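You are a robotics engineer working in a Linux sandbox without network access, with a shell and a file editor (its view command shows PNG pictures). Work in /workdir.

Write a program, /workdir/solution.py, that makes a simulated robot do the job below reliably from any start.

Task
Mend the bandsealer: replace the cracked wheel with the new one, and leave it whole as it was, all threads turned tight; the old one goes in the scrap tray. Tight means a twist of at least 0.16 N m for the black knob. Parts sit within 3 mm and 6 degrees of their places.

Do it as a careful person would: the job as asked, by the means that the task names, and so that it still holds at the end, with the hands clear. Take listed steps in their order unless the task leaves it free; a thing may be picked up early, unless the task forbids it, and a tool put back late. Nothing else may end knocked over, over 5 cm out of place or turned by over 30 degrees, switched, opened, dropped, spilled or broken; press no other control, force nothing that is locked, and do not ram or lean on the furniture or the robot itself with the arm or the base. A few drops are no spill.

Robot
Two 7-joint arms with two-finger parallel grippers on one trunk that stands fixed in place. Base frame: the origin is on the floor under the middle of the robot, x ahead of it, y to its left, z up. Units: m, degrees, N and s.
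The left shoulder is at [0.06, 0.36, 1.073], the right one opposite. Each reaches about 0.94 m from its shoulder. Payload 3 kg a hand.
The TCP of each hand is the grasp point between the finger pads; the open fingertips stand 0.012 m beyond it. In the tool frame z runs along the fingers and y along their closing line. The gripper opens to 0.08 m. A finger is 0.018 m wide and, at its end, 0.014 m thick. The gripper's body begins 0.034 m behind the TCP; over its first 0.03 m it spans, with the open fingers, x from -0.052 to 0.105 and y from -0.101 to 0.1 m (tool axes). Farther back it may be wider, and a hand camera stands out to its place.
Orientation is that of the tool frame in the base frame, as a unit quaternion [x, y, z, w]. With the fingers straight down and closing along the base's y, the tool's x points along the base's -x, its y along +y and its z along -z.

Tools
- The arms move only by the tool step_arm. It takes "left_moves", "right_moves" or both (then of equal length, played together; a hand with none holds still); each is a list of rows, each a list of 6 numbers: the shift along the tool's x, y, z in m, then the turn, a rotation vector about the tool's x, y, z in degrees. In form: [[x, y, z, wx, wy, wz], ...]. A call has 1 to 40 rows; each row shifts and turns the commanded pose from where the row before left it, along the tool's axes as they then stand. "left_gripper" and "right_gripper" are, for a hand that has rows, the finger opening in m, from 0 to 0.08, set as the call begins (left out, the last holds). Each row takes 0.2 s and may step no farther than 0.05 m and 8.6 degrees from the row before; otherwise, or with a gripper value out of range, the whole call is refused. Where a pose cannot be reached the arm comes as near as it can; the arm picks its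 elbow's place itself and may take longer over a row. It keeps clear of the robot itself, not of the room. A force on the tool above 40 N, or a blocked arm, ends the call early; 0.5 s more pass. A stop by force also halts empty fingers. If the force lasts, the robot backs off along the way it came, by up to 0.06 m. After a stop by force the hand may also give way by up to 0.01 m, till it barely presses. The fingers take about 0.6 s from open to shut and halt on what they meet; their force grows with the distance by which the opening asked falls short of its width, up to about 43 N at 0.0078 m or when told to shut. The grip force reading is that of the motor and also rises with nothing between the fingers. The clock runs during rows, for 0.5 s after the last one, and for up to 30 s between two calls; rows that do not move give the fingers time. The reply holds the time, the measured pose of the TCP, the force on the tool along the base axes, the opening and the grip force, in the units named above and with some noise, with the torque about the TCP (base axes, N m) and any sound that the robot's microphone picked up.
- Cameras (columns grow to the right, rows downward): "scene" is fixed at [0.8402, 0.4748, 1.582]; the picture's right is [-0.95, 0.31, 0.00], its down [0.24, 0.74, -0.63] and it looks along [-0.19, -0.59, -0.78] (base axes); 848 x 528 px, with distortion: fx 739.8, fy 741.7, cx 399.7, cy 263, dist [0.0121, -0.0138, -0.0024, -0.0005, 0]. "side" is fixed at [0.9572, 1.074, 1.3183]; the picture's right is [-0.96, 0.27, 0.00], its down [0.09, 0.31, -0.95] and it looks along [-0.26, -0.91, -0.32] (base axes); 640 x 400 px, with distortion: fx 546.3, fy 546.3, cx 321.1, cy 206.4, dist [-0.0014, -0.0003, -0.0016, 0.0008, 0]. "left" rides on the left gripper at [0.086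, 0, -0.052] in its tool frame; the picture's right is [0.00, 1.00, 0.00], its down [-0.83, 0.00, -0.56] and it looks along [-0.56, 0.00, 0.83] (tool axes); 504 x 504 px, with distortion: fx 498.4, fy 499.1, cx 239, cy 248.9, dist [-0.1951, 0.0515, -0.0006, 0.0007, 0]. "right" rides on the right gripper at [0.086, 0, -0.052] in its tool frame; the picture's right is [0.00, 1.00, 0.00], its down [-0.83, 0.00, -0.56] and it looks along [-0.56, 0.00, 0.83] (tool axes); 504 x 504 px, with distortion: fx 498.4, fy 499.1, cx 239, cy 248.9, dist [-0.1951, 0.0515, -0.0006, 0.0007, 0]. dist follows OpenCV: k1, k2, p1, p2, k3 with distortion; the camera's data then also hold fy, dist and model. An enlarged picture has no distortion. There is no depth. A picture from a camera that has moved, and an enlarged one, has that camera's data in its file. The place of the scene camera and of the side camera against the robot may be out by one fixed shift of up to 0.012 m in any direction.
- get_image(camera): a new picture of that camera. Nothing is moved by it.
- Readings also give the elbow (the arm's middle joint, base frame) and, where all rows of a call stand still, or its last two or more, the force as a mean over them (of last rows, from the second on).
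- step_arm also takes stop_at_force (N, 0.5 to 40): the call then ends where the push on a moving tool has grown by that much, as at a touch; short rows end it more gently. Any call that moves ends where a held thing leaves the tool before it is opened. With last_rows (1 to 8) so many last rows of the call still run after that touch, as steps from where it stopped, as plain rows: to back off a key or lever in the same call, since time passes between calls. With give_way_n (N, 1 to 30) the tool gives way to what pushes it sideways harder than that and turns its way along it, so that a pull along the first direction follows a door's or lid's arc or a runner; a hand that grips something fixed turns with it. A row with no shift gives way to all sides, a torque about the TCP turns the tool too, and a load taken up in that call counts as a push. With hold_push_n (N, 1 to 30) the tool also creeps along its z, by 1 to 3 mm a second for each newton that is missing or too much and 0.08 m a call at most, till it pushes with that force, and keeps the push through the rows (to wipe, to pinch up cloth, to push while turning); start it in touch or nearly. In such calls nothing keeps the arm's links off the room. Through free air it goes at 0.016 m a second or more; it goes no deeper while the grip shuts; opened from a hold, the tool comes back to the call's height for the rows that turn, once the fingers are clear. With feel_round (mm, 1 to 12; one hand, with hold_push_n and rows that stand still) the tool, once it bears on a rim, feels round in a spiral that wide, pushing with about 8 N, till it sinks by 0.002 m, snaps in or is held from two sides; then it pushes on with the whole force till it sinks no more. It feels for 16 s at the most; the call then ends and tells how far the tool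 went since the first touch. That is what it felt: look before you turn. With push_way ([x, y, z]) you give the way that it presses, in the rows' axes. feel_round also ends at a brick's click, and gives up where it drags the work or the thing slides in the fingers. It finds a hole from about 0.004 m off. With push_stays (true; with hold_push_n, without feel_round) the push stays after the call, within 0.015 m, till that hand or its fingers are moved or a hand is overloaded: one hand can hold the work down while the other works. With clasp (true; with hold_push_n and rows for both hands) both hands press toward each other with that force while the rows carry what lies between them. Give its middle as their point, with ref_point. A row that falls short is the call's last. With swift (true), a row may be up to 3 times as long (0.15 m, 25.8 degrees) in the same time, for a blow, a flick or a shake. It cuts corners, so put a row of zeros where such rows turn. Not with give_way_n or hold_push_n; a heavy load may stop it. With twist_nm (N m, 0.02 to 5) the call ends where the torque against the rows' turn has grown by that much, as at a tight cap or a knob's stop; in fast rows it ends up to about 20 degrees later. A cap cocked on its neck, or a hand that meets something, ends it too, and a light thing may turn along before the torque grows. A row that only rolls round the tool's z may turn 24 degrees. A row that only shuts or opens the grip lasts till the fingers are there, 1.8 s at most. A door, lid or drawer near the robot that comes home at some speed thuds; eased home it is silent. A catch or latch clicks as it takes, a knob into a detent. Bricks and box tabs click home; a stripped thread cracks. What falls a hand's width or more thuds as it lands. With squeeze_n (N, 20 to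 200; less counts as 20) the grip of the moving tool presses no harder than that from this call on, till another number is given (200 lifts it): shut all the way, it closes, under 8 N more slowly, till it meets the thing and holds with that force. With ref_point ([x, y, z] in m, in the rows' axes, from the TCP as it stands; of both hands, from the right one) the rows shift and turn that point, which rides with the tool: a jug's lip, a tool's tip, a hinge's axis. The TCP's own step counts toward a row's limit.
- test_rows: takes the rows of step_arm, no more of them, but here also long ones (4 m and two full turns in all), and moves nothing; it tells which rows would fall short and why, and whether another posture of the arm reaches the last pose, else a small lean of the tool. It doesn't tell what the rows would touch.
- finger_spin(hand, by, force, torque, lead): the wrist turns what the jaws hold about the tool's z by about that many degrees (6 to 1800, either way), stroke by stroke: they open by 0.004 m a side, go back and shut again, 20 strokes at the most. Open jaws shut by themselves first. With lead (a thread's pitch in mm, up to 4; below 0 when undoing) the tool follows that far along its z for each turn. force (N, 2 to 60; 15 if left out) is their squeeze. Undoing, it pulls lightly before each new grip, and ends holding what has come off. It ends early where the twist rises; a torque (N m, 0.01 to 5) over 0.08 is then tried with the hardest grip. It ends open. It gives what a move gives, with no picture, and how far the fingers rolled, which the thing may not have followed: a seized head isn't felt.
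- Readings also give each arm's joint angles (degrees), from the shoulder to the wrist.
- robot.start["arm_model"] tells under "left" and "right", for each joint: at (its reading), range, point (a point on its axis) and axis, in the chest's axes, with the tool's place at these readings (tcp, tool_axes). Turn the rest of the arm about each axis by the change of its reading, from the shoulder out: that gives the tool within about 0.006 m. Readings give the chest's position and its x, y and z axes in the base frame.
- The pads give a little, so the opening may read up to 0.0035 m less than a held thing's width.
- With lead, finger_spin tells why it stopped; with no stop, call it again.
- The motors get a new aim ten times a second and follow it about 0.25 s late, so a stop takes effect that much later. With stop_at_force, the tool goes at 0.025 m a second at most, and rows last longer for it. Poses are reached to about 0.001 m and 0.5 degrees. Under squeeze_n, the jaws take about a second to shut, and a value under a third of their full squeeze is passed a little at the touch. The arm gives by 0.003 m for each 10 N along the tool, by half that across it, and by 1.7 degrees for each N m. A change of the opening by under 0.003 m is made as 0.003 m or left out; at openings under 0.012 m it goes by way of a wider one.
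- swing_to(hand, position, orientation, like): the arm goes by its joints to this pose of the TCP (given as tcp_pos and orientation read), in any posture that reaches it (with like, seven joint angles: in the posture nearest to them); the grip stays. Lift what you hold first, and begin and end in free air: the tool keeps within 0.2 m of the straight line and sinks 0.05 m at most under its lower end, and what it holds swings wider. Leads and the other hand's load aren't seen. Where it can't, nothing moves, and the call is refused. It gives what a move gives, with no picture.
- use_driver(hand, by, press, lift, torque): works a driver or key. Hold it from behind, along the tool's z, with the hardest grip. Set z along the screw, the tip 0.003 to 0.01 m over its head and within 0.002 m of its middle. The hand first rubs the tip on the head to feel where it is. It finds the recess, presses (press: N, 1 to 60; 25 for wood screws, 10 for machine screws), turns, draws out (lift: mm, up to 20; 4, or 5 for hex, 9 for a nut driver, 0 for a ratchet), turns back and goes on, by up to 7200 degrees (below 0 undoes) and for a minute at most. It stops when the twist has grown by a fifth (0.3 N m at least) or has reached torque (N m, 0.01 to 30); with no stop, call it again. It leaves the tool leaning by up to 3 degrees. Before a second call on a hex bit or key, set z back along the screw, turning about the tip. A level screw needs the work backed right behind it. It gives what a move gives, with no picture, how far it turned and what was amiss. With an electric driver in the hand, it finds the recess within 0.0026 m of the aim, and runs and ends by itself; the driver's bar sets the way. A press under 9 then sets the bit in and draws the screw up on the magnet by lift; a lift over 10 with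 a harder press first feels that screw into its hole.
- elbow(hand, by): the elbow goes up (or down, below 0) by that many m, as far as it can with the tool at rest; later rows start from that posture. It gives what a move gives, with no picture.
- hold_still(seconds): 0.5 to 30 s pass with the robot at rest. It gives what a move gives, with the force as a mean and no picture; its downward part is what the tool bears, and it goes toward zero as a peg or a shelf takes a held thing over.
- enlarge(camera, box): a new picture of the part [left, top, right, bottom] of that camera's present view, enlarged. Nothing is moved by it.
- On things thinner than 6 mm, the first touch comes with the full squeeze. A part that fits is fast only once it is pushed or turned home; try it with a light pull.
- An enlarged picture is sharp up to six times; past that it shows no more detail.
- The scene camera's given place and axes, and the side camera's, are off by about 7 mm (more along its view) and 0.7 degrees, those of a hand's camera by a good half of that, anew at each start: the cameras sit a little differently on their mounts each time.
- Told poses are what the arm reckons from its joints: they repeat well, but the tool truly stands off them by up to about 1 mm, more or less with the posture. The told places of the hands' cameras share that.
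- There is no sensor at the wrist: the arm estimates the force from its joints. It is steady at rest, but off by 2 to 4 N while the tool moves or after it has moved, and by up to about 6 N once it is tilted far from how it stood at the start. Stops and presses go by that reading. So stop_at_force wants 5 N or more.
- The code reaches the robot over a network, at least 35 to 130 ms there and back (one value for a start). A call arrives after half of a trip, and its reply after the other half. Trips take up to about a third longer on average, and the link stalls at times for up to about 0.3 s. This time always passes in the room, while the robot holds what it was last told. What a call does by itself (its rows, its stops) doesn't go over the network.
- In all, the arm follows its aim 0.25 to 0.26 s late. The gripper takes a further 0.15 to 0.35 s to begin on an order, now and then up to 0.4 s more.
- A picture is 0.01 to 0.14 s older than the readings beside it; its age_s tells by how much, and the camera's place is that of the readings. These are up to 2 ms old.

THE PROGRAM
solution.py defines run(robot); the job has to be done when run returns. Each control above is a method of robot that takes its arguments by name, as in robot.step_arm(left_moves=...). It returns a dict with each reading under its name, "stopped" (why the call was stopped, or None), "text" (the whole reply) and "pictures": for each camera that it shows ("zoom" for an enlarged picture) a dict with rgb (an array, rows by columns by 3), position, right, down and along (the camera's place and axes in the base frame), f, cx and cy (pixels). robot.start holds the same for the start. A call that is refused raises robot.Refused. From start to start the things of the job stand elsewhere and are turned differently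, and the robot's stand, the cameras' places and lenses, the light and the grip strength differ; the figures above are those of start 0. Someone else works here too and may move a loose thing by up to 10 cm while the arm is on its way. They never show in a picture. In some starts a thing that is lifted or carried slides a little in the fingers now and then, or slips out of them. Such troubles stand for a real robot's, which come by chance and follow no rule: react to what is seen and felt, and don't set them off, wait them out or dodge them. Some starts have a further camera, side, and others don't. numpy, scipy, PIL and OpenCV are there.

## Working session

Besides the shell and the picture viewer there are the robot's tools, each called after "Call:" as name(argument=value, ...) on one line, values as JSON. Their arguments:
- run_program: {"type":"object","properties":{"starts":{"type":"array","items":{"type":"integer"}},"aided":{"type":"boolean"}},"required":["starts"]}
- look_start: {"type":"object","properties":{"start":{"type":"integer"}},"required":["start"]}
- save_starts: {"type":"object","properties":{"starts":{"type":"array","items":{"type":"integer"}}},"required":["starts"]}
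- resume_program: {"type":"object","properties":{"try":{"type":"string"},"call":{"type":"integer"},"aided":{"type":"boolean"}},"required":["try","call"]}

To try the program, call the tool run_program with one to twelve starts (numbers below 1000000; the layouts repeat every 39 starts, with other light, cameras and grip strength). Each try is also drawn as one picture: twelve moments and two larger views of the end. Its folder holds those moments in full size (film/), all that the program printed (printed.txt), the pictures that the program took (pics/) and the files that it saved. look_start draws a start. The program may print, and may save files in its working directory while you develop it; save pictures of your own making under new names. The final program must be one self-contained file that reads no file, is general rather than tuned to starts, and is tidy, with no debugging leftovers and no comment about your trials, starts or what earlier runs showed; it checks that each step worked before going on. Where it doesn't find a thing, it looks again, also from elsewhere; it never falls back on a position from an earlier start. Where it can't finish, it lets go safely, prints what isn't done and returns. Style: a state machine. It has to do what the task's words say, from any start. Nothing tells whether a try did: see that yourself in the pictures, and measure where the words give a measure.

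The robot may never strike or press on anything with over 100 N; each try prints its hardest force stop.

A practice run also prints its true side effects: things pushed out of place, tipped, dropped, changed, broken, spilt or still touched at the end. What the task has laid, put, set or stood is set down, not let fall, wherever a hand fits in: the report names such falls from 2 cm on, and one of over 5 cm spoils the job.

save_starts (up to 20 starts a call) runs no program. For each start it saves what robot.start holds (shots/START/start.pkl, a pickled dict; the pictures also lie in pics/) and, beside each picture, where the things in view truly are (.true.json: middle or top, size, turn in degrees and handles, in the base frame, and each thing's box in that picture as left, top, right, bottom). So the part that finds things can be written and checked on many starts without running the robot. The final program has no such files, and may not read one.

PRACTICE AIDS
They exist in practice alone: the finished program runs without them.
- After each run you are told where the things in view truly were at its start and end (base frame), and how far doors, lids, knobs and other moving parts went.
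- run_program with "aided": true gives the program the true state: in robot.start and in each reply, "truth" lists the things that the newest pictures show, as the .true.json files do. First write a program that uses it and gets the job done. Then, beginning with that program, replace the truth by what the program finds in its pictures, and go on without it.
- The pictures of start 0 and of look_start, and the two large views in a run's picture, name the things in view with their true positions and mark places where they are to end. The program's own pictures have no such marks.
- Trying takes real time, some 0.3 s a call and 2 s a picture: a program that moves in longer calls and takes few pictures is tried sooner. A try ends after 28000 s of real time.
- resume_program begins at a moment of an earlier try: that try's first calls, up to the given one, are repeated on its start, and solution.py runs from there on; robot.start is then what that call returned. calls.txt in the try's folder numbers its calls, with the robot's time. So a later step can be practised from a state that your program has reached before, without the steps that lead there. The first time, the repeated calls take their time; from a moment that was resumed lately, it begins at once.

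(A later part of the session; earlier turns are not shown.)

Call:
run_program(starts=[543,544,545])

```text
start 543: the program ran to its end; ended at 593 s after 168 calls; force stops 0; side effects: none; picture: runs/038_start543/film.png
truly, at the start (base frame, m): new wheel middle [0.798, 0.28, 0.752], turned 141.0 degrees; black knob middle [0.588, 0.204, 0.846], turned -135.0 degrees; cracked wheel middle [0.588, 0.204, 0.824], turned -135.0 degrees; band scrap top [0.503, -0.011, 0.744], turned -122.0 degrees; band sealer leaflet middle [0.853, 0.077, 0.873], turned -141.0 degrees; scrap tray middle [0.503, -0.011, 0.755], turned -122.0 degrees
truly, at the end (base frame, m): new wheel middle [0.588, 0.205, 0.824], turned -135.0 degrees; black knob middle [0.588, 0.204, 0.846], turned -41.0 degrees; cracked wheel middle [0.505, -0.013, 0.756], turned 147.0 degrees; band scrap top [0.503, -0.012, 0.744], turned -122.0 degrees
The new wheel is on, the knob is tight, and the cracked wheel lies in the scrap tray.

start 544: the program ran to its end; ended at 609 s after 176 calls; force stops 0; side effects: none; picture: runs/038_start544/film.png
truly, at the start (base frame, m): new wheel middle [0.799, -0.354, 0.752], turned -125.0 degrees; black knob middle [0.56, -0.321, 0.846], turned 180.0 degrees; cracked wheel middle [0.56, -0.321, 0.824], turned -180.0 degrees; band scrap top [0.4, -0.458, 0.744], turned -159.0 degrees; scrap tray middle [0.4, -0.458, 0.755], turned -159.0 degrees; band sealer leaflet middle [0.534, -0.657, 0.873], turned -178.0 degrees
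truly, at the end (base frame, m): new wheel middle [0.56, -0.321, 0.824], turned 0.0 degrees; black knob middle [0.56, -0.321, 0.846], turned -152.0 degrees; cracked wheel middle [0.401, -0.46, 0.756], turned -69.0 degrees; band scrap top [0.4, -0.458, 0.744], turned -159.0 degrees; scrap tray middle [0.4, -0.458, 0.755], turned -159.0 degrees; band sealer leaflet middle [0.534, -0.657, 0.873], turned -178.0 degrees
The new wheel is on, the knob is tight, and the cracked wheel lies in the scrap tray.

start 545: the program ran to its end; ended at 605 s after 176 calls; force stops 0; side effects: none; picture: runs/038_start545/film.png
truly, at the start (base frame, m): new wheel middle [0.784, -0.435, 0.752], turned 136.0 degrees; black knob middle [0.51, -0.321, 0.846], turned 180.0 degrees; cracked wheel middle [0.51, -0.321, 0.824], turned -180.0 degrees; band scrap top [0.34, -0.389, 0.744], turned -151.0 degrees; band sealer leaflet middle [0.457, -0.674, 0.873], turned -178.0 degrees; scrap tray middle [0.34, -0.389, 0.755], turned -151.0 degrees
truly, at the end (base frame, m): new wheel middle [0.51, -0.321, 0.824], turned 90.0 degrees; black knob middle [0.51, -0.321, 0.846], turned 177.0 degrees; cracked wheel middle [0.348, -0.388, 0.756], turned -112.0 degrees; band scrap top [0.341, -0.389, 0.744], turned -151.0 degrees; band sealer leaflet middle [0.457, -0.674, 0.873], turned -178.0 degrees; scrap tray middle [0.341, -0.389, 0.755], turned -151.0 degrees
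The new wheel is on, the knob is tight, and the cracked wheel lies in the scrap tray.
```

View /workdir/runs/037_start541/film.png

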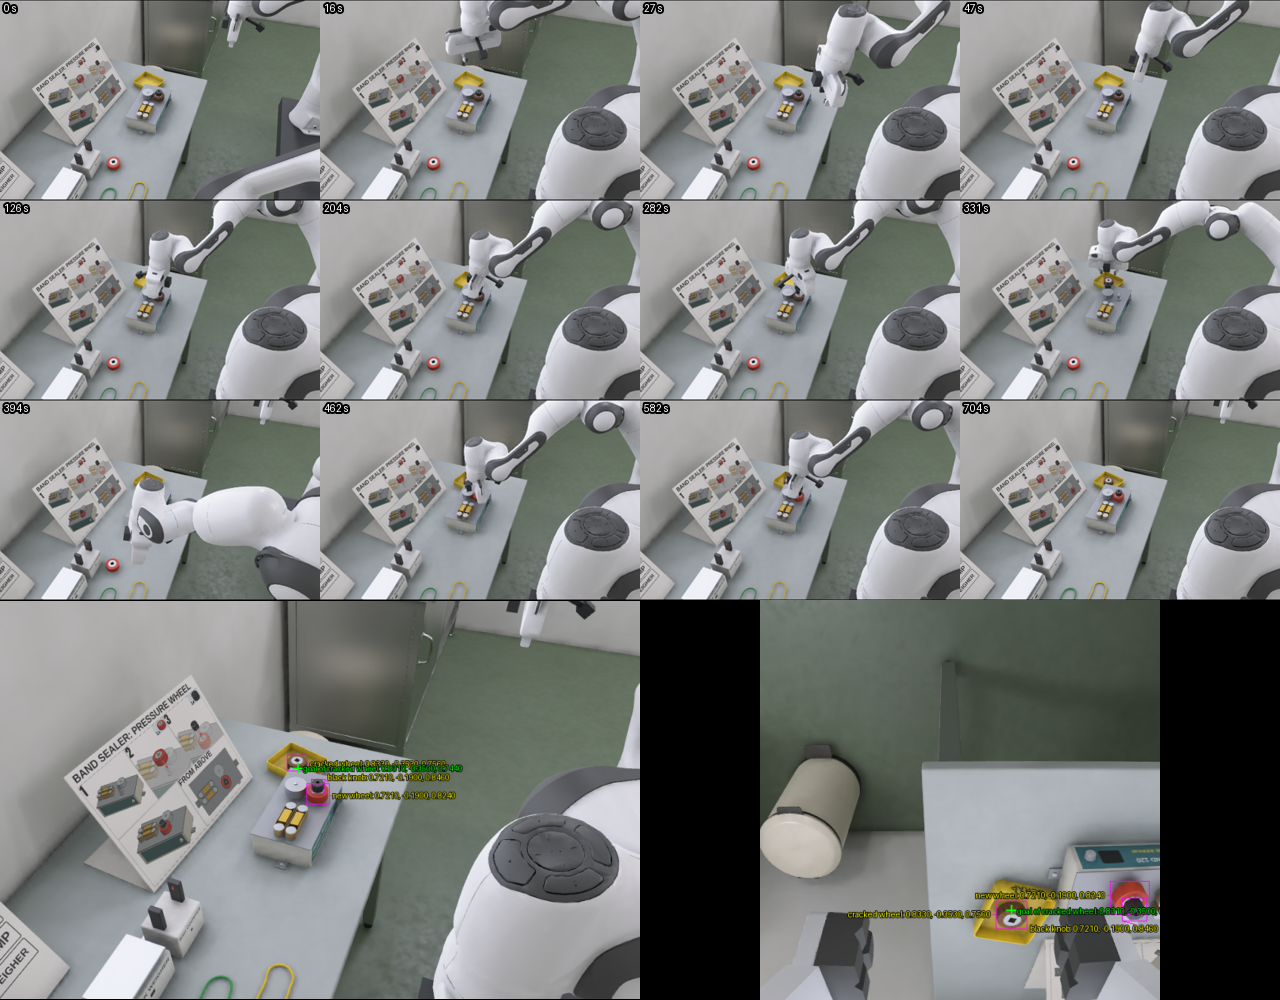

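View /workdir/runs/035_start510/film.png

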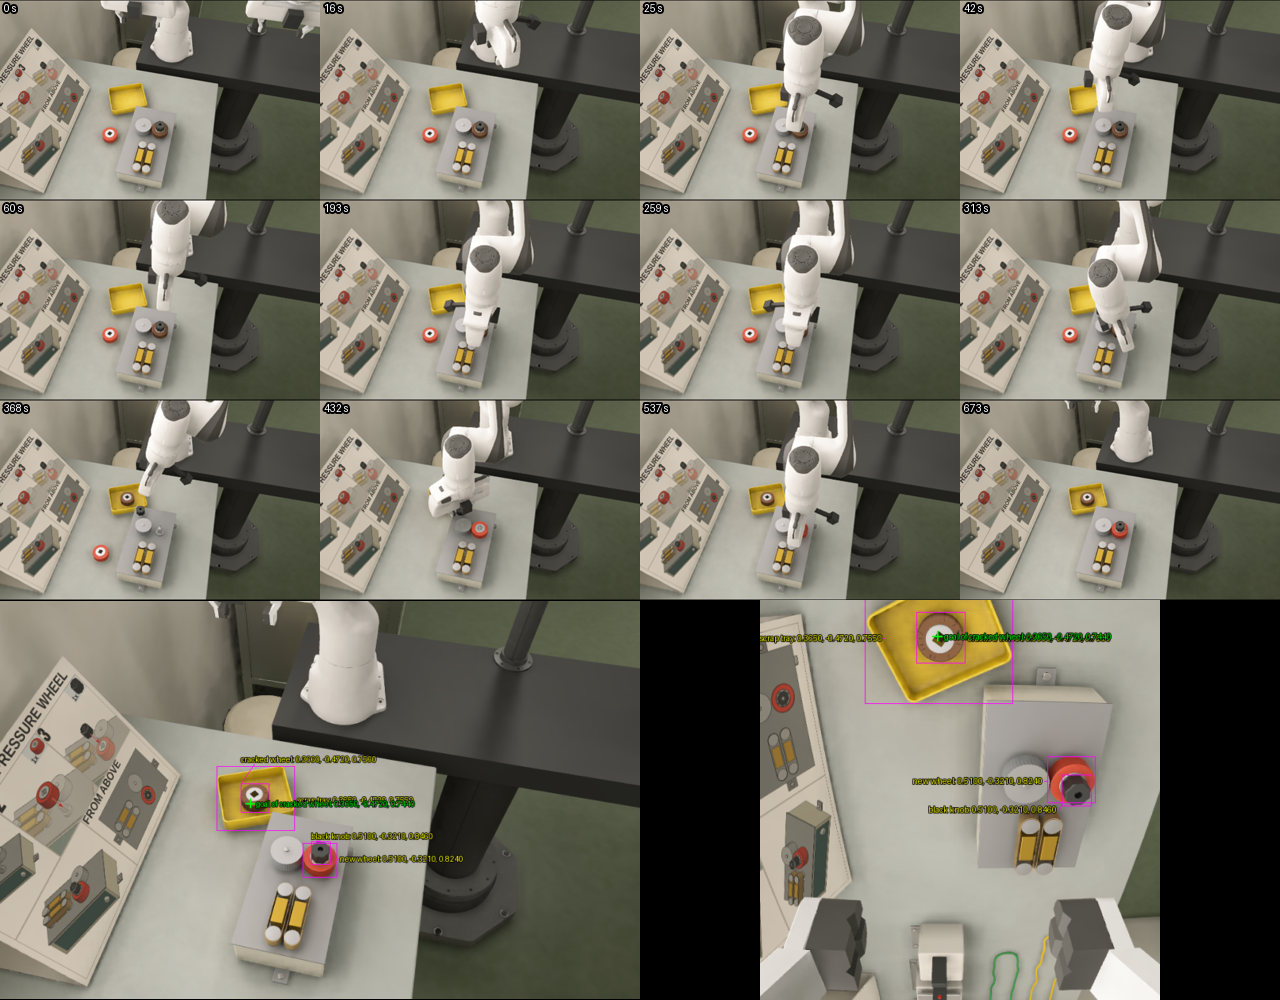

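```bash
cd /workdir && cmp final.py solution.py && cp solution.py final_v8.py && cp -r src src_v8; grep -n -i -E "open\(['\"]|pickle|truth|imwrite|\.save|TODO|debug|start [0-9]" solution.py; echo ---; for d in runs/03[5-8]_start*; do n=$(grep -c . $d/printed.txt); [ "$n" -gt 1 ] && { echo $d; cat $d/printed.txt; }; done; echo ---; grep -l "the knob is tight" runs/03[5-8]_start*/printed.txt | wc -l; ls runs/035_start510
```

```text
---
runs/035_start510
Could not put the new wheel on the shaft: the right hand stopped 13 mm short.
The new wheel is on, the knob is tight, and the cracked wheel lies in the scrap tray.
runs/035_start511
Could not pull the cracked wheel off: the cracked wheel slipped out of the fingers.
Could not put the new wheel on the shaft: the new wheel slipped out of the fingers.
The new wheel is on, the knob is tight, and the cracked wheel lies in the scrap tray.
runs/036_start525
Could not put the new wheel on the shaft: the new wheel slipped out of the fingers.
The new wheel is on, the knob is tight, and the cracked wheel lies in the scrap tray.
runs/037_start537
Could not put the new wheel on the shaft: the new wheel slipped out of the fingers.
The new wheel is on, the knob is tight, and the cracked wheel lies in the scrap tray.
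runs/037_start541
Could not put the new wheel on the shaft: the new wheel slipped out of the fingers.
The new wheel is on, the knob is tight, and the cracked wheel lies in the scrap tray.
---
39
calls.txt
film
film.png
pics
printed.txt
solution.py
```

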